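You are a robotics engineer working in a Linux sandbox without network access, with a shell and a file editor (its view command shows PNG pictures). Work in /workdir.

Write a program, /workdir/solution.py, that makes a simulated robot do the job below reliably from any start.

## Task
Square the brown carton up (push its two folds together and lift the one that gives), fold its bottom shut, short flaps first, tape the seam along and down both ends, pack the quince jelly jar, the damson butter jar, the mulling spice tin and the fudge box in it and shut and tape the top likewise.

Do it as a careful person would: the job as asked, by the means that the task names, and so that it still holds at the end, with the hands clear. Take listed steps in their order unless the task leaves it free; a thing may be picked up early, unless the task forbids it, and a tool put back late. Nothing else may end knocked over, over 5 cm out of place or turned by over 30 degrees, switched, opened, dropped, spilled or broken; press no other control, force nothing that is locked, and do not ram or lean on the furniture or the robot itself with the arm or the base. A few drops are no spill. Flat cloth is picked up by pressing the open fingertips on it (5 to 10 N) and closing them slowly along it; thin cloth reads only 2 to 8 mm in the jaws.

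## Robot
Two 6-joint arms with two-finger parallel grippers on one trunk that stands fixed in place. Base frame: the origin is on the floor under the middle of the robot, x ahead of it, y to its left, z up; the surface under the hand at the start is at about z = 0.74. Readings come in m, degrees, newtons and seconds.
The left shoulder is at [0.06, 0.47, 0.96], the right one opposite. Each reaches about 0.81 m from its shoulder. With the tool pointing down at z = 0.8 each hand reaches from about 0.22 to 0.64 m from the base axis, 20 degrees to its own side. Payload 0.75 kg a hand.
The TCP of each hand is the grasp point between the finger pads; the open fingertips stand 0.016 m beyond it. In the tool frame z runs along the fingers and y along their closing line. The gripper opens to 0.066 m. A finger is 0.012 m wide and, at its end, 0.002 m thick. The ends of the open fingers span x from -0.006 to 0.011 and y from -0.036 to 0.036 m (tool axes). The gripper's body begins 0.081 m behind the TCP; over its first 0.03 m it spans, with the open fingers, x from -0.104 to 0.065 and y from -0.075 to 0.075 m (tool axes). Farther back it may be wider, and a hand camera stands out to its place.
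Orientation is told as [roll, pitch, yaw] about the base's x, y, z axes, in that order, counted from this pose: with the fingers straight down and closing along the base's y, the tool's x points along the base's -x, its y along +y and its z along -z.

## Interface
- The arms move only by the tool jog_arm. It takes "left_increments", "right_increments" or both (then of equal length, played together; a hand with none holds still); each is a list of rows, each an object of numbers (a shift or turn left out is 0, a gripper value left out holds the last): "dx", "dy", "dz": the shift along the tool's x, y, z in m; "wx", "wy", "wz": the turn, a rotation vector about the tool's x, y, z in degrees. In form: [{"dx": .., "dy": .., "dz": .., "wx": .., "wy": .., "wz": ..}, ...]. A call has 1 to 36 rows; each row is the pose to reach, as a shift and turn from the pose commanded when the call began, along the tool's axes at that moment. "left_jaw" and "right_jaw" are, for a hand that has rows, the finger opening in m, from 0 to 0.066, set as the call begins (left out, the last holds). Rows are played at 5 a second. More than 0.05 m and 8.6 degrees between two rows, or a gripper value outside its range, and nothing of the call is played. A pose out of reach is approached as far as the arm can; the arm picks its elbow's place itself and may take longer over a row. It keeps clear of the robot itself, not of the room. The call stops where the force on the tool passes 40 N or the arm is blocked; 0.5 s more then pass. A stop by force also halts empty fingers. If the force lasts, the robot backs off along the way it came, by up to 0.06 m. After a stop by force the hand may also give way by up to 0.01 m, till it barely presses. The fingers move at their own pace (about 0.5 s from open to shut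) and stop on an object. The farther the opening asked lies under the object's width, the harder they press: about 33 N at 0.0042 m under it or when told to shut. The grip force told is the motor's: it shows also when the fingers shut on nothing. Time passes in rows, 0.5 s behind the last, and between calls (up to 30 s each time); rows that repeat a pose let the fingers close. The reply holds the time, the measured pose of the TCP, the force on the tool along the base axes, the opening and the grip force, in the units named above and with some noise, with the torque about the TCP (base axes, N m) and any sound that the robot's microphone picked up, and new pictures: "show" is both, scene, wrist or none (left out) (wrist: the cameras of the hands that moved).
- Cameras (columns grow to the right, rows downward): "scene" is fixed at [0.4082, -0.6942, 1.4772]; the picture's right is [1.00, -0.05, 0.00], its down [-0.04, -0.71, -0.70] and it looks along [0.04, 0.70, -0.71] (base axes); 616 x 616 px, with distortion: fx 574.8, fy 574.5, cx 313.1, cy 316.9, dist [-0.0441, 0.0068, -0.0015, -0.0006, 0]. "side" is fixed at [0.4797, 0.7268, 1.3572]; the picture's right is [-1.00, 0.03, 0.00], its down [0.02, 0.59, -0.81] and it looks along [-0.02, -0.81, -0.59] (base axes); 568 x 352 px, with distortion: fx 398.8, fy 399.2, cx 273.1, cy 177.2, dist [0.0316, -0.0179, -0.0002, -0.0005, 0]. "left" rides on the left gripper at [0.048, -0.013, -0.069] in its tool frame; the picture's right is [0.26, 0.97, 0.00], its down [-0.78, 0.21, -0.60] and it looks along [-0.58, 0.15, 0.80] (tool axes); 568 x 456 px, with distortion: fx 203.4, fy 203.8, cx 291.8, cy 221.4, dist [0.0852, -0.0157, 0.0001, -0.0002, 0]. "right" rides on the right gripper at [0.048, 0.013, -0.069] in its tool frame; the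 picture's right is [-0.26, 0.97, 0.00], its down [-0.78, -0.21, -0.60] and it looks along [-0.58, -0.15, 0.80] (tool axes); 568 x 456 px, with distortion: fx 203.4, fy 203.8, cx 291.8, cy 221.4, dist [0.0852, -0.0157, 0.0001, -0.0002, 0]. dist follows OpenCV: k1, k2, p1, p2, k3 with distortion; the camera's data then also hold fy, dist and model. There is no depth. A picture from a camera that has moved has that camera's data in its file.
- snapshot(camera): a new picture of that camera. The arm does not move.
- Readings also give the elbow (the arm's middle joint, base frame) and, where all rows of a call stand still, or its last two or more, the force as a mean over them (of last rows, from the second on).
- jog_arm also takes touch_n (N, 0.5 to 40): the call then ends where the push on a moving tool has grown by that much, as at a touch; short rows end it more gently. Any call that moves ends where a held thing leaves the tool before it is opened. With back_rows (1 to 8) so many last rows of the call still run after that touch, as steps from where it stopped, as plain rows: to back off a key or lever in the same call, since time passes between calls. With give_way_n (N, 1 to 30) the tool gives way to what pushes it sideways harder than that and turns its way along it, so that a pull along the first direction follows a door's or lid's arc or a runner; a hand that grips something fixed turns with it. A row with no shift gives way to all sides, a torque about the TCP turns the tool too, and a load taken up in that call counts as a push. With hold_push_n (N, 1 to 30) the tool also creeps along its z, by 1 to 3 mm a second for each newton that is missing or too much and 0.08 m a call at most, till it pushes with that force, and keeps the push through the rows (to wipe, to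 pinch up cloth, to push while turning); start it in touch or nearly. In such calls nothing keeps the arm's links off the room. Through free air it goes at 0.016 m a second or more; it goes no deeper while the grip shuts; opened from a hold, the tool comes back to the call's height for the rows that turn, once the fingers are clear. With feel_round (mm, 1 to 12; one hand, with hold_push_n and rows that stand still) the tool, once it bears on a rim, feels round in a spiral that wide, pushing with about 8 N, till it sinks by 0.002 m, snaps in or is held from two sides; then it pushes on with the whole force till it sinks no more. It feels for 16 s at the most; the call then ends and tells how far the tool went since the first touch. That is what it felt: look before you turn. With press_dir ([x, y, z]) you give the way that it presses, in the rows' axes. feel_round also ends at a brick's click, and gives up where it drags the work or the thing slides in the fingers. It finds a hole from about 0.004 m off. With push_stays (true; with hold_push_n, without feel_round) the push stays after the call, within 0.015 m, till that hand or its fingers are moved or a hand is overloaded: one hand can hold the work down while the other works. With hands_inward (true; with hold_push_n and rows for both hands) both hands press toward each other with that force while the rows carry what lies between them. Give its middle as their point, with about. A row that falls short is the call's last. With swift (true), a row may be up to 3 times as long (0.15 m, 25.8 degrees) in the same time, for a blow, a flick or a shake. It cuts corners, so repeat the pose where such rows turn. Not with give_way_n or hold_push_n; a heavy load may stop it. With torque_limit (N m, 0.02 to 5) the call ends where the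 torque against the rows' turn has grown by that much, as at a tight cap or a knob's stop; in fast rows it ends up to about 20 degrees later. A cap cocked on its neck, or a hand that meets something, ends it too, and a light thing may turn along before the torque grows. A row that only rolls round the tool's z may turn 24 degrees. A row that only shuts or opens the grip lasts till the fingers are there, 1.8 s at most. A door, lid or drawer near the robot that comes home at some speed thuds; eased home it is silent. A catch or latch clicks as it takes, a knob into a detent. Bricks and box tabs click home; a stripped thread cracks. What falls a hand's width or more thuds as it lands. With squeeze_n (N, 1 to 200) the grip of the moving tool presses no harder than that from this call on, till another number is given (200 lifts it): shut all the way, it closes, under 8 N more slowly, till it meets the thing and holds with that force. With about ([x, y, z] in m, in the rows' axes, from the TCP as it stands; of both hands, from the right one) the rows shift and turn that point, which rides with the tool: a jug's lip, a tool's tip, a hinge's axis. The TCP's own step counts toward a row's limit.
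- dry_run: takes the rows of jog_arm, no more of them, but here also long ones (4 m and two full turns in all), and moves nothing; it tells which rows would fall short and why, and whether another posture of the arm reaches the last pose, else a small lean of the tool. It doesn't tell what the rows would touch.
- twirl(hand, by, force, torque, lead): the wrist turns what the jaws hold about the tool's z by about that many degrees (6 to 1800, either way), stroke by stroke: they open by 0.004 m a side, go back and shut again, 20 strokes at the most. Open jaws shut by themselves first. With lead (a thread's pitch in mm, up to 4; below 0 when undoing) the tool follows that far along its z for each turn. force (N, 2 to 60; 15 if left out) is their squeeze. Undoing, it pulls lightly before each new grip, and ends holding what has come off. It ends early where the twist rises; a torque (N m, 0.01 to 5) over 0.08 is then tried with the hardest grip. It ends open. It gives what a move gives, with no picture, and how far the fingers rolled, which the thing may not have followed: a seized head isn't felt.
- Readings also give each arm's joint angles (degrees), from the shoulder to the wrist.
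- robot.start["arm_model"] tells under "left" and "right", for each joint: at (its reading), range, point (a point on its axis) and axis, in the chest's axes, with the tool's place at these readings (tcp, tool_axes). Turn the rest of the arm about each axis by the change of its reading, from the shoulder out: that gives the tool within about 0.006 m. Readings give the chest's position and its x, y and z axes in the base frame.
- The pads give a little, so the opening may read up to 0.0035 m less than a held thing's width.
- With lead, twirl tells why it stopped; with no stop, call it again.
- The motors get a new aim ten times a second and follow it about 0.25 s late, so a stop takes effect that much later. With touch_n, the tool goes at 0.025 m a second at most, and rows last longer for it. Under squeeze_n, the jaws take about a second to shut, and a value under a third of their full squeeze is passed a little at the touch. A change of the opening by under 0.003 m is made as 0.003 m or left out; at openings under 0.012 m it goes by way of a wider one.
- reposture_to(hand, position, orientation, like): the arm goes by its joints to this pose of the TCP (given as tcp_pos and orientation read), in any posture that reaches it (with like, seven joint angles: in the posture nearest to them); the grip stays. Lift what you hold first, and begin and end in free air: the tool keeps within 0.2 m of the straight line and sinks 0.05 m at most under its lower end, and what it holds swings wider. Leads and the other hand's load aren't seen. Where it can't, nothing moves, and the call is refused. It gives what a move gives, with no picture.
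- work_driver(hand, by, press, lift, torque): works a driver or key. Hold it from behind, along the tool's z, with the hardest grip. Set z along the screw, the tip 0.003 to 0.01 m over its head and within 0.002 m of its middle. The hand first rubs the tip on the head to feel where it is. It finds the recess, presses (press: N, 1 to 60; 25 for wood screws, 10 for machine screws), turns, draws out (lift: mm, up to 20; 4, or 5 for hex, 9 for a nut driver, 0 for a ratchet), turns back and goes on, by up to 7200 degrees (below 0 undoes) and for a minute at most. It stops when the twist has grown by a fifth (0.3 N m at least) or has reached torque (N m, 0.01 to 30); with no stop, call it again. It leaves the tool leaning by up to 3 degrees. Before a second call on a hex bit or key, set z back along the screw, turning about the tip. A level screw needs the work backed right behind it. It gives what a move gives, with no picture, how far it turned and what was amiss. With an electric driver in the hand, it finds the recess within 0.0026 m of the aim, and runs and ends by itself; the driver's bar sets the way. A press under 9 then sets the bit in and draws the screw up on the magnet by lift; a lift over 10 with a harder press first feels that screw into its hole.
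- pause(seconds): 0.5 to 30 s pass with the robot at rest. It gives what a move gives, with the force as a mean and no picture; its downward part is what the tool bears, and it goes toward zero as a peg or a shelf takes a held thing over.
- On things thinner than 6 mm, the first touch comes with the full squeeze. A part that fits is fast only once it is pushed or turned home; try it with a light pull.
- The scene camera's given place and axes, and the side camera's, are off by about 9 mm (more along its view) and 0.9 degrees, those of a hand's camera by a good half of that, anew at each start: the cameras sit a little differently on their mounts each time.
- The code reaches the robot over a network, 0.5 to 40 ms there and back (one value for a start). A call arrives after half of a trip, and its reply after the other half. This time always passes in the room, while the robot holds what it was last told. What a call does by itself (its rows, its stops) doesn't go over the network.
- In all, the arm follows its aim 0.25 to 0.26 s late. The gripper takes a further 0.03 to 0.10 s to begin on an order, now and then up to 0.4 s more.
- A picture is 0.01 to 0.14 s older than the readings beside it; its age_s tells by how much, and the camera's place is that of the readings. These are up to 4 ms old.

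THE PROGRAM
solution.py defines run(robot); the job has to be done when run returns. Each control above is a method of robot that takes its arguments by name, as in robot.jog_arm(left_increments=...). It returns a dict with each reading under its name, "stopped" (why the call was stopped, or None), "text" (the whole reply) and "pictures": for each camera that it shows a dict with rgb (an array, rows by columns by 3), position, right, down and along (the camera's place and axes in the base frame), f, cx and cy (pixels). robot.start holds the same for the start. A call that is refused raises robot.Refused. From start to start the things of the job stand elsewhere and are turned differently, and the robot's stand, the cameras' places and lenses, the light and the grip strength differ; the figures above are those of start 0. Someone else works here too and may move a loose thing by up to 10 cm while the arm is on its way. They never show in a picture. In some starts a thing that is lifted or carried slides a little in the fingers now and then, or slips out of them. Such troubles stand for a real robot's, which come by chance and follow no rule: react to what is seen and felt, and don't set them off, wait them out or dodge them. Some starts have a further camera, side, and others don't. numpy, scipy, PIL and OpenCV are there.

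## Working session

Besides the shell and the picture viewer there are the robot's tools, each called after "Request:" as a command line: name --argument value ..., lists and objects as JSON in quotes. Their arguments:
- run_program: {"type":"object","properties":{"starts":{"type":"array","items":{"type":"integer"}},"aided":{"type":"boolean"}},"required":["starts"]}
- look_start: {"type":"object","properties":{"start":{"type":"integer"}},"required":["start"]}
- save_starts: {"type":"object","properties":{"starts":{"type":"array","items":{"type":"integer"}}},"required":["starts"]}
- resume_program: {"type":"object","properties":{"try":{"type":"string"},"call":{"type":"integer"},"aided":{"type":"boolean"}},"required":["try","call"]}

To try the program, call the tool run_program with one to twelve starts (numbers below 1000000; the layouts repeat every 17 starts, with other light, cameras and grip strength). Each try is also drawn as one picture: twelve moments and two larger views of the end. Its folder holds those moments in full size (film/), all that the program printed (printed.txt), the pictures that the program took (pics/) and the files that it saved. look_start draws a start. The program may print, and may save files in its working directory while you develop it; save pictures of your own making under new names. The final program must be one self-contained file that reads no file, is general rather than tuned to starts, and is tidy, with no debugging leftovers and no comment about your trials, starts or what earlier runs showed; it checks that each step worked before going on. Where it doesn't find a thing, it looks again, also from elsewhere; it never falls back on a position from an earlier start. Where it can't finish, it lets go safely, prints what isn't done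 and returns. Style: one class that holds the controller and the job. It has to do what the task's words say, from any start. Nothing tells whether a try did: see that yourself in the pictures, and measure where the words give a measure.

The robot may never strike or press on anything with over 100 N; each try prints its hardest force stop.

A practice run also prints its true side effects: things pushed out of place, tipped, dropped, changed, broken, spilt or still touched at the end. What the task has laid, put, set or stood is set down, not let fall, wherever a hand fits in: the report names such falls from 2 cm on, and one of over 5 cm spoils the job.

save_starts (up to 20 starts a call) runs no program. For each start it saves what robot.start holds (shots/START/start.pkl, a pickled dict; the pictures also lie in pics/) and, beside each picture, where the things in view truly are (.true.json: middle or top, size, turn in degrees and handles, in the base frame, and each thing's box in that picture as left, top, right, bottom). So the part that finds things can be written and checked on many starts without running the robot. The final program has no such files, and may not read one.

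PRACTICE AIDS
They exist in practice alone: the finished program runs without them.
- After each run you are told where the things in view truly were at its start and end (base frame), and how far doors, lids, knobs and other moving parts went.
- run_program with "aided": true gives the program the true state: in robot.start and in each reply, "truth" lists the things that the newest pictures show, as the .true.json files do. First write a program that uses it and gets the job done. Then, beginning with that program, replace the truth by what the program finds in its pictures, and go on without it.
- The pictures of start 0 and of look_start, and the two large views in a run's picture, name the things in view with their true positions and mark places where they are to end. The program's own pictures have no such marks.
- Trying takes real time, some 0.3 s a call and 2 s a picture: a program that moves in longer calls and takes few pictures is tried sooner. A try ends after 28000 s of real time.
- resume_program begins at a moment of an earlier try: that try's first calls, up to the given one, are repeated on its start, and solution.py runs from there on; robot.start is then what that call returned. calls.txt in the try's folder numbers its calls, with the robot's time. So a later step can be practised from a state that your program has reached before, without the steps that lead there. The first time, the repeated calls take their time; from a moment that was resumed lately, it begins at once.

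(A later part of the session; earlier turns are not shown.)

```bash
cd /workdir; ls; ls dev; cat dev/lib0.py
```

```text
dev
pics
runs
shots
solution.py
start0
__pycache__
an1.py
an2.py
an3.py
an4.py
an5.py
an6.py
cam.py
crop.py
e1.py
e10.py
e11.py
e12.py
e13.py
e14.py
e15.py
e16.py
e17.py
e18.py
e19.py
e2.py
e20.py
e21.py
e22.py
e23.py
e24.py
e25.py
e26.py
e3.py
e4.py
e5.py
e6.py
e7.py
e8.py
e9.py
fake.py
fl.py
geo.py
lib0.py
mk.sh
mont.py
s2.sh
s3.sh
sh.sh
sq.py
st.py
import numpy as np, json, pickle, os, time
from scipy.spatial.transform import Rotation as Rot
np.set_printoptions(precision=4, suppress=True, linewidth=200)
R0=np.diag([-1.,1,-1])
def rpy(r,p,y): return Rot.from_euler('xyz',[r,p,y],degrees=True).as_matrix()@R0
def torpy(R): return Rot.from_matrix(R@R0).as_euler('xyz',degrees=True)
def rv(v): return Rot.from_rotvec(np.asarray(v,float),degrees=True).as_matrix()
def torv(R): return Rot.from_matrix(R).as_rotvec(degrees=True)
def V(*a): return np.array(a,float)
def unit(v): v=np.asarray(v,float); return v/np.linalg.norm(v)
def frame(z,y):
    z=unit(z); y=np.asarray(y,float); y=unit(y-z*(y@z)); return np.stack([np.cross(y,z),y,z],1)
def aim(az,tilt,spin=0):
    "fingers lean by tilt toward azimuth az; spin about own axis (0: big camera on the upper side)"
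    return Rz(az)@Ry(180-tilt)@Rz(spin)
def Rz(a): c,s=np.cos(np.radians(a)),np.sin(np.radians(a)); return np.array([[c,-s,0],[s,c,0],[0,0,1]])
def Ry(a): c,s=np.cos(np.radians(a)),np.sin(np.radians(a)); return np.array([[c,0,s],[0,1,0],[-s,0,c]])
def Rx(a): c,s=np.cos(np.radians(a)),np.sin(np.radians(a)); return np.array([[1,0,0],[0,c,-s],[0,s,c]])
H=('left','right')
SH={'left':V(.06,.47,.96),'right':V(.06,-.47,.96)}
SG={'left':V(-1,1,1,-1,1,-1),'right':V(1,1,1,1,1,1)}
LIM=np.array([[-175,175],[-104,70],[2,178],[-175,175],[-105,126],[-175,175]],float)
LW=0.1997
def fk(h,q,full=False):
    q=np.array(q,float)*SG[h]
    A=Rz(q[0]); e=SH[h]+A@Ry(q[1])@V(.05955,0,.3); F=A@Ry(q[1]+q[2]); w=e+F[:,2]*.3
    G=F@Rz(q[3]); R=G@Ry(q[4])@Rz(q[5]); p=w+R[:,2]*LW
    if full:
        ax=np.array([V(0,0,1),A[:,1],A[:,1],F[:,2],G[:,1],R[:,2]])*SG[h][:,None]
        return p,R,np.array([SH[h],SH[h],e,w,w,w]),ax
    return p,R
def ik(h,p,R,near=None,flip=False):
    w=p-R[:,2]*LW-SH[h]; q1=np.degrees(np.arctan2(w[1],w[0])); r=np.hypot(w[0],w[1]); d=np.hypot(r,w[2])
    a=np.hypot(.05955,.3); off=np.degrees(np.arctan2(.05955,.3))
    c=(a*a+d*d-.09)/(2*a*d)
    if abs(c)>1: return None
    q2=np.degrees(np.arctan2(r,w[2])-np.arccos(c))-off
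    q3=180-np.degrees(np.arccos((a*a+.09-d*d)/(.6*a)))+off
    M=(Rz(q1)@Ry(q2+q3)).T@R
    S=[]
    for s in (1,-1):
        q5=s*np.degrees(np.arccos(np.clip(M[2,2],-1,1))); q4=np.degrees(np.arctan2(s*M[1,2],s*M[0,2])); q6=np.degrees(np.arctan2(s*M[2,1],-s*M[2,0]))
        S.append(V(q1,q2,q3,q4,q5,q6)*SG[h])
    if near is None: return S[int(flip)]
    return min(S,key=lambda q:np.abs(q-near).sum())
def margin(q): return -99 if q is None else min((q-LIM[:,0]).min(),(LIM[:,1]-q).min())
def q6(L,h): return np.array(L[h+'_joint angles'],float)[[0,1,3,4,5,6]]
def cstate(T):
    D={t['name'].replace('brown carton ',''):t for t in T or []}; o=''
    if 'brown carton' in D: t=D['brown carton']; o+=f"C{t['centre']} yaw {t['yaw']} tilt {t['tilt']} "
    for k,t in sorted(D.items()):
        if 'now' in t: o+=''.join(w[0] for w in k.split()[:2])+f"={t['now']:.0f} "
    for k,t in D.items():
        if 'gun' in k: o+=f"G{t['centre']} yaw {t['yaw']} tilt {t['tilt']} "
    return o
def band(h,q,load=0.):
    p,R,P,A=fk(h,q,True); rad=unit(np.r_[(P[3]-SH[h])[:2],0])
    t=9.81*(.8*((P[1]+P[2])/2-P[1])+.75*((P[2]+P[3])/2-P[1])+.9*(P[3]+R[:,2]*.07-P[1]))@rad
    up=V(-.12,-.55+.12*t,0,-.2,-.22,-.2); dn=V(.12,.4+.25*t,.8,.2,.22,.2)
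    return (up+dn)/2,(dn-up)/2
def lag(h,q,s):
    c,w=band(h,q); return c-w*s
class B:
    def __init__(s,robot,prev=None):
        s.t0=time.time(); s.r=robot; s.last=robot.start; s.n=0; s.f=open('out.txt','w'); s.log=[]
        s.cmd={h:(s.pose(h)[0],R0.copy()) for h in H}
        s.at={h:s.pose(h) for h in H}; s.q={h:q6(s.last,h) for h in H}; s.dir={h:np.zeros(6) for h in H}
        if prev:
            d,k=prev[:2]; lg=[e for e in pickle.load(open(f'/workdir/runs/{d}/log.pkl','rb')) if e['n']<=k]
            for a in ('cmd','at','q','dir'): setattr(s,a,dict(lg[-1][a]))
            s.n=prev[-1]; s.log=lg
            for e in s.log: e.pop('pic',None)
    def say(s,*a): print(*a,file=s.f,flush=True)
    def pose(s,h): return np.array(s.last[h+'_tcp_pos'],float),rpy(*s.last[h+'_orientation'])
    def state(s): return dict(n=s.n,cmd=dict(s.cmd),at=dict(s.at),q=dict(s.q),dir=dict(s.dir))
    def rep(s,tag='',hands=H):
        L=s.last
        s.say(f"[{s.n}] {tag} t={L['time']} W={time.time()-s.t0:.0f} {L.get('stopped') or ''} {cstate(L.get('truth'))}")
        for h in hands:
            p,R=s.pose(h); cp,cR=s.at[h]
            s.say(f"   {h[0]} p={np.round(p,3)} e={np.round((p-cp)*1000).astype(int)} er={np.round(torv(R@cR.T),1)} F={np.round(L[h+'_wrist_force']).astype(int)} w={L[h+'_grip_width']} g={L[h+'_grasp_force']:.0f} q={q6(L,h).round().astype(int)}")
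        for l in L['text'].split('\n'):
            if not l.startswith(('left_','right_','time','chest')) and 'allow a turn' not in l: s.say('   >',l)
        s.log.append(dict(s.state(),tag=tag,L={k:v for k,v in s.last.items() if k!='pictures'}))
        if s.last.get('pictures'): s.log[-1]['pics']={c:{k:v for k,v in p.items() if k!='rgb'} for c,p in s.last['pictures'].items()}
    def path(s,h,wps,step,ang):
        p,R=s.at[h]; out=[]
        for q,Q in wps:
            q=np.array(q,float); w=torv(R.T@Q)
            n=max(1,int(np.ceil(max(np.linalg.norm(q-p)/step,np.linalg.norm(w)/ang))))
            out+=[(p+(q-p)*i/n,R@rv(w*i/n)) for i in range(1,n+1)]
            p,R=q,Q
        return out
    def jpath(s,h,wps,step,ang):
        q=s.q[h]; out=[]
        for p,R in wps:
            q2=ik(h,np.array(p,float),R,flip=q[4]<0)
            if margin(q2)<0: raise RuntimeError(f'{h} out of reach {p} {torpy(R)} {q2}')
            T=np.linspace(0,1,41); F=[fk(h,q+(q2-q)*t) for t in T]
            c=np.r_[0,np.cumsum([max(np.linalg.norm(b[0]-a[0])/step,np.linalg.norm(torv(a[1].T@b[1]))/ang,np.abs(q2-q).max()/40/12) for a,b in zip(F,F[1:])])]
            n=max(1,int(np.ceil(c[-1]))); out+=[fk(h,q+(q2-q)*t) for t in np.interp(np.arange(1,n+1)/n*c[-1],c,T)]; q=q2
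        return out
    def go(s,left=None,right=None,step=0.025,ang=6,hold=0,tag='',raw=False,through=True,joint=False,**kw):
        P={}; C={}; step=min(step,.032); ang=min(ang,6.5)
        for h,w in (('left',left),('right',right)):
            if w is None: continue
            if isinstance(w,tuple): w=[w]
            P[h]=list(w) if raw else (s.jpath if joint else s.path)(h,w,step,ang)
        n=max(len(v) for v in P.values())+hold
        for h in P:
            P[h]+= [P[h][-1]]*(n-len(P[h])); q=s.q[h]; d=s.dir[h]; C[h]=[]
            for p,R in P[h]:
                q2=ik(h,p,R,q)
                if margin(q2)<0: raise RuntimeError(f'{h} out of reach {p} {torpy(R)} {q2}')
                if np.abs(q2-q).max()>16: s.say('   > FAST JOINT',h,q.round(),q2.round())
                d=np.clip(d+(q2-q)/.25,-1,1); q=q2
                C[h].append((fk(h,q-lag(h,q,d)),q,d))
        show=kw.pop('show',None)
        for i in range(0,n,36):
            a=dict(kw)
            for h in P:
                p,R=s.cmd[h]; rows=[]
                for (q,Q),_,_ in C[h][i:i+36]:
                    d=R.T@(q-p); w=torv(R.T@Q)
                    rows.append(dict(zip(('dx','dy','dz','wx','wy','wz'),map(float,[*d,*w]))))
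                a[h+'_increments']=rows
            if show and i+36>=n: a['show']=show
            s.last=s.r.jog_arm(**a); s.n+=1
            for h in P: s.cmd[h],s.q[h],s.dir[h]=C[h][i:i+36][-1]; s.at[h]=P[h][i:i+36][-1]
            st=s.last.get('stopped')
            s.rep(tag,list(P))
            if st:
                for h in (H if 'force' in st else P): s.at[h]=s.cmd[h]=s.pose(h); s.q[h]=q6(s.last,h)
                s.log[-1].update(s.state())
                if 'held thing left' in st and through:
                    k=i+int(st.split('row ')[1].split()[0]); rest={h:P[h][min(k,n-1):] for h in P}
                    return s.go(**rest,step=max(step,.03),ang=7,tag=tag+'+',**{a:v for a,v in kw.items() if 'jaw' not in a})
                return False
        return True
    def jaw(s,h,w,hold=3,**kw):
        return s.go(**{h:s.at[h],h+'_jaw':w},hold=hold,tag=f'jaw {w}',**kw)
    def post(s,h,p,R,like=None,tag='post'):
        q=ik(h,p,R,like); d=np.clip((q-s.q[h])/.25,-1,1); c=fk(h,q-lag(h,q,d))
        a=dict(hand=h,position=[float(v) for v in c[0]],orientation=[float(v) for v in torpy(c[1])],like=[float(v) for v in np.insert(q,2,0)])
        s.last=s.r.reposture_to(**a); s.n+=1; s.cmd[h]=c; s.at[h]=(np.array(p,float),R); s.q[h]=q; s.dir[h]=d; s.rep(tag,[h])
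    def sync(s,h):
        p,R=s.pose(h); s.cmd[h]=(s.cmd[h][0]+p-s.at[h][0],R@s.at[h][1].T@s.cmd[h][1]); s.at[h]=(p,R); s.q[h]=q6(s.last,h)
    def err(s,h): return s.pose(h)[0]-s.at[h][0]
    def feel(s,step=.007,lag=.005,left_jaw=None,right_jaw=None,**W):
        "lower hands from the given poses till they lag; returns measured tip heights"
        z={}; s.go(**W,tag="over",**{k:v for k,v in dict(left_jaw=left_jaw,right_jaw=right_jaw).items() if v is not None})
        for i in range(8):
            s.go(**{h:(s.at[h][0]-V(0,0,step),s.at[h][1]) for h in W if h not in z},tag='feel')
            for h in W:
                if h not in z and s.err(h)[2]>lag: z[h]=round(s.pose(h)[0][2]+s.at[h][1][2,2]*.016,4)
            if len(z)==len(W): break
        s.say('felt',z); return z
    def pause(s,t,hands=()):
        s.last=s.r.pause(seconds=t); s.n+=1; s.rep('pause',hands)
    def snap(s,*cs):
        for c in cs:
            r=s.r.snapshot(camera=c); s.pic=r['pictures'][c]; s.n+=1
            if 'truth' in r: s.last['truth']=r['truth']
            s.log.append(dict(s.state(),tag='snap '+c,L={**s.last,**r,'pictures':None},pic={k:v for k,v in s.pic.items()}))
    def truth(s): return {t['name'].replace('brown carton ',''):t for t in s.last.get('truth',[])}
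    def done(s): pickle.dump(s.log,open('log.pkl','wb'))
def tip(p,R,d=.016): return (np.array(p,float)-R[:,2]*d,R)
def cs(a): return np.cos(np.radians(a))
def sn(a): return np.sin(np.radians(a))
def wang(b):
    t=b.truth()
    return t['left wall']['now'] if 'left wall' in t else t['right wall']['now'] if 'right wall' in t else 180-t['back wall']['now']
def cxy(b): return b.truth()['brown carton']['centre'][:2]
def vgrip(cx,cy,th,w=.03,press=0.,back=0.):
    be=np.clip((180-th)/2,18,50); R=rpy(be,0,0)
    u=w*(cs(be)+sn(be)*cs(max(th,90-be))/sn(max(th,90-be)))
    C=V(cx,cy-.11-.15*cs(th)-.0035*np.tan(np.radians(90-max(th,60)/2)),.747+.15*sn(th))
    return tip(C+V(0,u,0)-w/2*R[:,1]+press*V(0,cs(th),-sn(th))-back*R[:,2],R)
ROLLER=V(.1415,-.050,0)
class Gun:
    def __init__(s,gu=-.048,gz=-.006,lean=0,spin=0):
        s.g=V(gu,-.0165,gz); s.Rg=Ry(-lean)@R0@Rz(spin)
    def lying(s,c,yaw,dz=0): G=Rz(yaw); return (V(*c)+G@s.g+V(0,0,dz),G@s.Rg)
    def at(s,p,az,lam):
        d=V(cs(az),sn(az),0); z=V(0,0,1); u=-z*cs(lam)-d*sn(lam); v=-d*cs(lam)+z*sn(lam)
        G=np.stack([u,v,np.cross(u,v)],1); return (np.asarray(p)+G@(s.g-ROLLER),G@s.Rg)
class Box:
    "standing carton: centre c of the upper rim, seam azimuth az"
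    def __init__(s,c,az=0): s.c=V(*c); s.az=az
    def P(s,a,b,h=0): return s.c+Rz(s.az)@V(a,b,h)
    def flap(s,side,ang,r,along=0):
        "point on the outer face of a flap; side 0 far, 90 left, 180 near, 270 right"
        short=side%180==0; d=(.108 if short else .0735)-r*sn(ang)+.002*cs(ang); h=(-.004 if short else 0)+r*cs(ang)+.002*sn(ang)
        return s.c+Rz(s.az+side)@V(d,along,h)
def tbox(b,z=.916):
    t=b.truth()['inside']; return Box((*t['top'][:2],z),(t['yaw']+90)%180-90)
def lean(az,t,R): return Rz(az)@Ry(-t)@Rz(-az)@R

def tbox(b,z=.916):
    t=b.truth(); ys=t['inside']; az=(ys['yaw']+90)%180-90
    for a,c in (('left wall','right wall'),('left bottom flap','right bottom flap')):
        if a in t and c in t:
            k='pivot' if 'flap' in a else 'centre'; m=(V(*t[a][k])+V(*t[c][k]))/2; return Box((m[0],m[1],z),az)
    return Box((*ys['top'][:2],z),az)
def arc(a0,a1,d=10): return np.linspace(a0,a1,int(np.ceil(abs(a1-a0)/d))+1)

def tbox(b,z=.916):
    t=b.truth()['brown carton']; a=t['yaw']+wang(b)
    return Box((t['centre'][0]+.0765*cs(a),t['centre'][1]+.0765*sn(a),z),(t['yaw']+90)%180-90)
def over(P,h): return (P[0]+V(0,0,h),P[1])
```

```bash
cd /workdir/dev; cat e16.py; echo ------; cat st.py; echo -----; cat e24.py; echo -----; cat e26.py; cat mk.sh sh.sh s2.sh s3.sh
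```

```text
def square(b,top=130,dwell=2):
    fake='Fake' in str(b.r)
    cx,cy=cxy(b); yl=cy+.113; yr=cy-.263
    RL,RR=aim(-90,22),aim(90,22)
    b.post('left',*tip((cx,yl+.03,.79),RL)); b.post('right',*tip((cx,yr-.03,.79),RR))
    z=b.feel(left=tip((cx,yl+.025,.76),RL),right=tip((cx,yr-.025,.76),RR),left_jaw=.04,right_jaw=.04) if not fake else dict(left=.745,right=.745)
    L=lambda dy,dz,R=RL: tip((cx,yl+dy,z['left']+dz),R)
    Rr=lambda a,c,s=0: tip((cx,cy-.11+s-(.153-c)*cs(a),z['right']+.002+(.153-c)*sn(a)),RR)
    b.go(left=[L(.02,0),L(-.003,-.001)],right=[Rr(0,-.02),Rr(0,.0)],step=.01)
    c=0
    for i in range(8):
        c+=.006; b.go(right=Rr(0,c),tag=f'c={c:.3f}')
        if b.err('right')[1]<-.010: break
    for a in (9,14,18,22,25):
        b.go(right=Rr(a,c),step=.008,tag=f'a={a}')
        if wang(b)>5: break
        c+=.003
    b.go(right=[Rr(a,.008) for a in range(a+5,46,5)],step=.012,tag='45')
    def Rw(a):
        return Rr(a,np.interp(a,(60,90),(.008,.013)))
    b.go(right=[Rw(a) for a in range(50,91,4)],left=L(-.002,.002,aim(-90,55)),step=.012,tag='90')
    for t in range(100,top+1,10): b.go(right=[Rw(a) for a in (t-5,t)],step=.012,tag=f'{t}')
    b.pause(dwell)
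    b.go(right=[Rw(a) for a in range(top-10,49,-10)]+[(Rw(50)[0]+V(0,-.05,.04),RR)],tag='release')
    b.go(left=[tip((cx,cy+.16,.87),aim(-90,50)),tip((cx-.07,cy+.3,.98),aim(-70,30))],step=.04,tag='left away')

def mainA(b):
    square(b); fake='Fake' in str(b.r)
    cx,cy=cxy(b); th=60 if fake else wang(b); y=cy-.15*cs(th); z=.745+.15*sn(th)
    R=aim(0,88,-90); x=cx-.033
    b.go(right=[tip((cx-.07,cy-.25,.97),aim(45,50,0)),tip((x-.12,y,.96),aim(0,58,-90)),tip((x-.11,y,z),aim(0,58,-90))],right_jaw=.066,step=.035,ang=7,tag='before')
    b.snap('right')
    b.go(right=[tip((x-.06,y,z),aim(0,70,-90)),tip((x-.03,y,z),aim(0,80,-90)),tip((x,y,z),R)],step=.015,tag='in'); b.jaw('right',0.,hold=2); b.snap('side')
    b.go(right=tip((x,y,z+.11),R),tag='up')
    D=aim(0,0,-90)
    b.go(right=tip((.45,-.13,.99),D),tag='pitch'); b.snap('side')
    D=Rz(-90)@D
    b.go(right=tip((.39,-.19,.97),D),tag='yaw'); b.snap('scene')
    b.go(right=tip((.39,-.19,.74+.126+.04),D),step=.012,tag='down'); b.snap('scene','side','left')
    for t in b.last.get('truth',[]):
        if 'carton' in t['name']: b.say(t)
def mainB(b):
    cx,cy=cxy(b); g=Gun(gu=-.05,gz=-.006,lean=0); c,yaw=(.427,-.459,.769),17
    b.post('right',*g.lying(c,yaw,.1))
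    b.go(right=[g.lying(c,yaw,.06),g.lying(c,yaw)],right_jaw=.066,step=.015,show='wrist')
    b.jaw('right',0.)
    b.go(right=g.lying(c,yaw,.2),tag='lift',show='wrist'); g=Gun(-.05,-.006,41)
    b.post('left',V(.45,-.07,.85),aim(-100,55))
    y=-.2; z=.7525+.012; P=lambda x,dz,l: g.at((x,y,z+dz),180,l)
    b.go(right=P(.46,.08,20),tag='carry'); b.snap('left'); b.go(right=P(.46,.04,20))
    for dz in (.015,.005,-.003,-.01): b.go(right=P(.46,dz,20),tag=f'down {dz}')
    b.snap('left')
    b.go(right=P(.42,-.008,20),step=.006,tag='roll'); b.snap('left')
    b.go(right=P(.38,-.008,20),step=.006,tag='roll'); b.snap('left')
    b.go(right=P(.37,.025,20),step=.006,tag='lift'); b.snap('left')
    b.go(right=P(.35,.05,20),step=.006,tag='lift'); b.snap('left')
    b.go(right=P(.35,.05,-30),step=.012,tag='tilt'); b.snap('left')
    b.go(right=P(.32,.07,-60),step=.012,tag='tilt'); b.snap('left')
    b.go(right=P(.29,.07,-75),step=.012,tag='tilt'); b.snap('left')
    b.go(right=P(.36,.05,-20),step=.012,tag='slack'); b.snap('left')
    b.go(right=P(.36,.2,0),step=.012,tag='pull'); b.snap('left','scene')
def main(b): {.42:mainA,.37:mainB}[round(cxy(b)[0],2)](b)
------
def stand(b,A,c):
    fake='Fake' in str(b.r)
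    b.post('left',*tip((.2,.17,1.03),aim(-45,45))); b.sync('right')
    W=lambda a,h: tip(Box(c,a).P(-.013,-.073,h),aim(a,0,0))
    b.go(right=[W(a,.012) for a in arc(0,180+A,30)],tag='turn')
    b.go(right=W(180+A,-.011),step=.01,tag='set down')
    X=Box(c,A) if fake else tbox(b)
    A=X.az; X=Box(X.P(.014,0),A); RL=aim(A,50)
    S=lambda a,h=.015: tip(X.P(a,-.035,h),RL)
    b.go(left=[S(-.17,.07),S(-.16),S(-.135)],left_jaw=.0,tag='before')
    b.go(left=S(-.09),step=.012,tag='shear'); b.go(left=[S(-.16),S(-.16,.055)],step=.015,left_jaw=.04,tag='back')
    b.jaw('right',.05,hold=2); b.go(right=[tip(X.P(0,.068,.04),lean(A+90,8,aim(180+A,0))),tip(X.P(0,.06,.10),lean(A+90,18,aim(180+A,0)))],tag='out')
    if not fake: b.snap('scene'); X=tbox(b)
    b.say('box',X.c,X.az); return X
def flaps(b,X):
    fake='Fake' in str(b.r); A=X.az; RR=aim(A,0,-90); RL=aim(A,50)
    def rs(a): p,R=tip(X.flap(0,a,np.interp(a,(20,100),(.055,.076)),np.interp(a,(40,90),(0,-.018))),RR); return (p-Rz(A)@V(.035,0,0),R)
    ls=lambda a: tip(X.flap(180,a,np.interp(a,(0,100),(.055,.042))),RL)
    b.go(right=[tip(X.P(.03,0,.10),lean(A+90,8,aim(A+150,0))),tip(X.P(.10,0,.10),lean(A+90,5,RR)),rs(-15)],left=ls(-15),right_jaw=.066,tag='far')
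    for a0,a1 in ((-5,50),(60,105)): b.go(right=[rs(a) for a in arc(a0,a1)],left=[ls(a) for a in arc(a0,a1)],tag=f'both {a1}')
    b.go(left=[tip(X.P(-.16,0,.05),RL)],tag='left out')
    if not fake: X=tbox(b); A=X.az
    def ll(a,out=0,dz=0): p,R=tip(X.flap(90,a,.052,.082+out),rv(Rz(A)[:,0]*a)@aim(A,80)); return (p+V(0,0,dz),R)
    b.go(left=[ll(0,.08,.01),ll(0,.06)],joint=True,left_jaw=.05,tag='round'); b.snap('left'); b.go(left=ll(0),tag='in'); b.jaw('left',0.,hold=2)
    for a0,a1 in ((0,20),(30,50),(60,72)): b.go(left=[ll(a,0,-.005) for a in arc(a0,a1)],tag=f'long {a1}')
    b.snap('scene')
    b.go(right=tip(X.P(0,-.03,.10),RR),tag='right out')
    RR=aim(A+90,30); rl=lambda a: tip(X.flap(270,a,np.interp(a,(30,90),(.055,.066)),.025),RR)
    b.go(right=[tip(X.P(.02,-.12,.11),aim(A+90,20)),rl(-30)],right_jaw=.03,tag='round')
    for a0,a1 in ((-20,30),(40,88)): b.go(right=[rl(a) for a in arc(a0,a1)],tag=f'long {a1}')
    b.go(left=[ll(60,0,0)],left_jaw=.012,hold=2,tag='let go'); b.go(left=[ll(50,.07)],right=[rl(88)]*3+[rl(100)],tag='off')
    if not fake: b.snap('scene'); X=tbox(b); A=X.az
    R=aim(A,50)
    b.go(left=[tip(X.P(-.13,.03,.09),R),tip(X.P(-.075,.02,.07),R)],joint=True,left_jaw=.066,tag='over')
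    b.go(left=[tip(X.P(-.075,.012,.03),R),tip(X.P(-.075,-.004,-.018),R)],step=.015,tag='hold')
    b.go(right=[over(b.at['right'],.07),tip(X.P(.04,-.2,.12),RR)],tag='away'); b.snap('scene','left')
    return X if fake else tbox(b)
def fetch(b):
    fake='Fake' in str(b.r)
    g=Gun(-.05,-.006,0,180); c,yaw=(.472,-.578,.769),21
    b.go(right=g.lying(c,yaw,.12),joint=True,right_jaw=.066,step=.03,tag='to gun'); b.snap('right')
    b.go(right=[g.lying(c,yaw,.06),g.lying(c,yaw)],step=.015,show='wrist')
    b.jaw('right',0.)
    b.go(right=g.lying(c,yaw,.25),tag='lift'); b.snap('scene','right')
    t=b.truth().get('red tape gun'); b.say(t,b.pose('right'))
    return Gun(-.05,-.006,t['tilt'] if t and not fake else 52,180)
def roller(b,X=None):
    t=b.truth().get('red tape gun'); X=X or tbox(b)
    if not t or 'handles' not in t: return None
    M=Rz(X.az); d=M.T@(V(*t['handles'][0])-V(*t['centre'])); c=M.T@(V(*t['centre'])-X.c)
    lam=np.degrees(np.arctan2(-d[0],d[2])-np.arctan2(.0165,.093)); side=t['tilt']-90
    z=-.1415*cs(lam)-.05*sn(lam)
    return c+V(.1415*sn(lam)-.05*cs(lam),-z*sn(side),z*cs(side)),lam,side
class Taper:
    def __init__(s,b,g,X): s.b=b; s.g=g; s.X=X; s.off=V(0,0,0); s.dl=0; s.side=0; s.fake='Fake' in str(b.r)
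    def G(s,a,h,l,bb=0): s.want=(V(a,bb,h),l); c=s.X.P(*(V(a,bb,h)-s.off)); p,R=s.g.at(c,s.X.az+180,l-s.dl); Q=rv(-s.side*Rz(s.X.az)[:,0]); return (c+Q@(p-c),Q@R)
    def see(s,fix=False,*cams):
        s.b.snap('scene',*cams); r=roller(s.b,s.X); r2=roller(s.b)
        if r is None or s.fake: return
        s.b.say('   > roller',np.round(r[0]*1000).astype(int),'on box',np.round(r2[0]*1000).astype(int),f'lean {r[1]:.0f} side {r[2]}','want',np.round(s.want[0]*1000).astype(int),s.want[1])
        if fix: s.off=s.off+r[0]-s.want[0]; s.dl+=r[1]-s.want[1]; s.side+=r[2]
-----
PREV=('030_start1',58,58)
exec(open('/workdir/dev/st.py').read())
def main(b):
    fake='Fake' in str(b.r)
    b.snap('scene'); X=tbox(b); A=X.az; R=aim(A,50); RR=aim(A+90,30)
    b.go(left=[tip(X.P(-.14,.03,.09),R),tip(X.P(-.085,.025,.07),R)],joint=True,left_jaw=.066,tag='over')
    b.go(left=[tip(X.P(-.08,.015,.03),R),tip(X.P(-.08,-.002,-.018),R)],step=.015,tag='hold')
    b.go(right=[over(b.at['right'],.07),tip(X.P(.04,-.2,.12),RR)],tag='away'); b.snap('scene','left')
    t=b.truth(); X=tbox(b)
    if not fake and min(t.get(k+' bottom flap',{'now':90})['now'] for k in ('front','back'))<70: return
    g=fetch(b)
    if fake: X=Box((.395,-.135,.916),-27)
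    G=lambda a,h,l,bb=0: g.at(X.P(a,bb,h),X.az+180,l)
    b.go(right=[G(.15,0,0,-.1),G(.16,-.0,0)],joint=True,tag='carry'); b.snap('scene','left')
    b.go(right=[G(.16,-.05,0),G(.135,-.05,0)],step=.015,tag='near')
    for a in (.122,.112): b.go(right=G(a,-.05,0),step=.01,tag=f'press {a}')
    b.snap('scene')
    b.go(right=G(.112,-.005,0),step=.008,tag='up'); b.snap('scene')
    b.go(right=[G(.108,.006,5),G(.09,.006,15)],step=.008,tag='edge'); b.snap('scene','left')
    b.go(right=G(.02,.004,20),step=.01,tag='along'); b.snap('scene','left')
-----
PREV=('032_start1',75,75)
exec(open('/workdir/dev/st.py').read())
def main(b):
    X=tbox(b); A=X.az; R=aim(A,50); T=Taper(b,Gun(-.05,-.006,32,180),X); G=T.G
    b.go(left=[tip(X.P(-.08,0,.07),R),tip(X.P(-.02,0,.07),R),tip(X.P(-.02,0,-.04),R)],step=.02,tag='middle')
    T.off=V(0,.015,-.019); T.side=5
    b.go(right=[G(.15,-.03,0),G(.145,-.03,0)],step=.015,tag='near'); T.see(True)
    b.go(right=G(.135,-.03,0),step=.01,tag='near'); T.see(True)
    for a in (.11,.10,.09): b.go(right=G(a,-.03,0),step=.01,tag=f'press {a}'); T.see()
    b.go(right=G(.097,-.005,0),step=.005,tag='up'); T.see()
    b.go(right=[G(.10,.012,0),G(.095,.014,0),G(.085,.0,0)],step=.005,tag='edge'); T.see()
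    b.go(right=[G(.06,-.003,0)],step=.008,tag='along'); T.see()
    RL=aim(A-70,55)
    b.go(left=[tip(X.P(-.04,0,.06),R)],tag='lift')
    b.go(left=[tip(X.P(-.12,.10,.10),aim(A-30,30)),tip(X.P(-.0,.09,.06),RL)],joint=True,tag='aside')
    b.go(left=tip(X.P(-.0,.055,-.03),RL),left_jaw=.04,step=.015,tag='press'); T.see()
    for a,h,l in ((.02,-.004,8),(-.02,-.005,16),(-.06,-.008,28),(-.10,-.012,40)): b.go(right=G(a,h,l),step=.01,tag='along'); T.see()
    b.go(right=[G(-.115,-.01,42),G(-.112,-.02,45),G(-.10,-.025,45)],step=.005,tag='edge'); T.see()
    b.go(right=G(-.10,-.055,48),step=.006,tag='down'); T.see()
    for l in (38,28,18): b.go(right=G(-.11,-.055,l),step=.008,tag=f'cut {l}'); T.see()
    b.go(right=G(-.17,-.03,30),step=.01,tag='off'); T.see()
    b.go(right=G(-.16,.06,30),left=tip(X.P(-.03,.13,.15),aim(A-70,40)),step=.02,tag='up'); b.snap('scene','left','side')
    b.go(right=G(.0,.1,10,-.15),joint=True,tag='clear')
    b.go(left=tip(X.P(-.18,.02,.05),aim(A,50)),joint=True,left_jaw=.066,tag='look'); b.snap('left','scene','side')
#!/bin/bash
cat > /workdir/solution.py <<EOT
import sys; sys.path.insert(0,'/workdir/dev')
from lib0 import *
$(cat $1)
def run(robot):
    b=B(robot,globals().get('PREV'))
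    try: main(b)
    finally: b.done()
EOT
#!/bin/bash
# compact view of the newest run's log
d=${D:-$(ls -td /workdir/runs/* | head -1)}
sed -e 's/ [bflr][bt]=-\?0\b//g; s/ er=\[[^]]*\]//; s/ W=[0-9]*//; s/ yaw -90.0 tilt 0//; s/ bw=[0-9]*//; s/  */ /g; s/\[ /[/g' $d/out.txt | { [ -z "$Q" ] && sed 's/ q=\[[^]]*\]//' || cat; } | { [ -z "$G" ] && sed 's/ G\[.*//' || cat; } | grep -v '^ > stop' | awk '/^\[|^===|^RES|^felt/{printf "\n%s",$0;next}{printf " |%s",$0}' | cut -c1-${C:-260}
#!/bin/bash
bash /workdir/dev/sh.sh | sed 's/ tilt 90//; s/ rw=[0-9]*//; s/ w=[0-9.]* g=[0-9]*//g; s/ p=\[[^]]*\]//g; s/ F=\[[^]]*\]//g'
C=${C:-330} bash /workdir/dev/sh.sh | sed 's/ tilt 90//; s/ p=\[[^]]*\]//g; s/ [lrbf]b=90//g; s/ [lr]w=9[01]//g; s/ on box \[[^]]*\]//'
```

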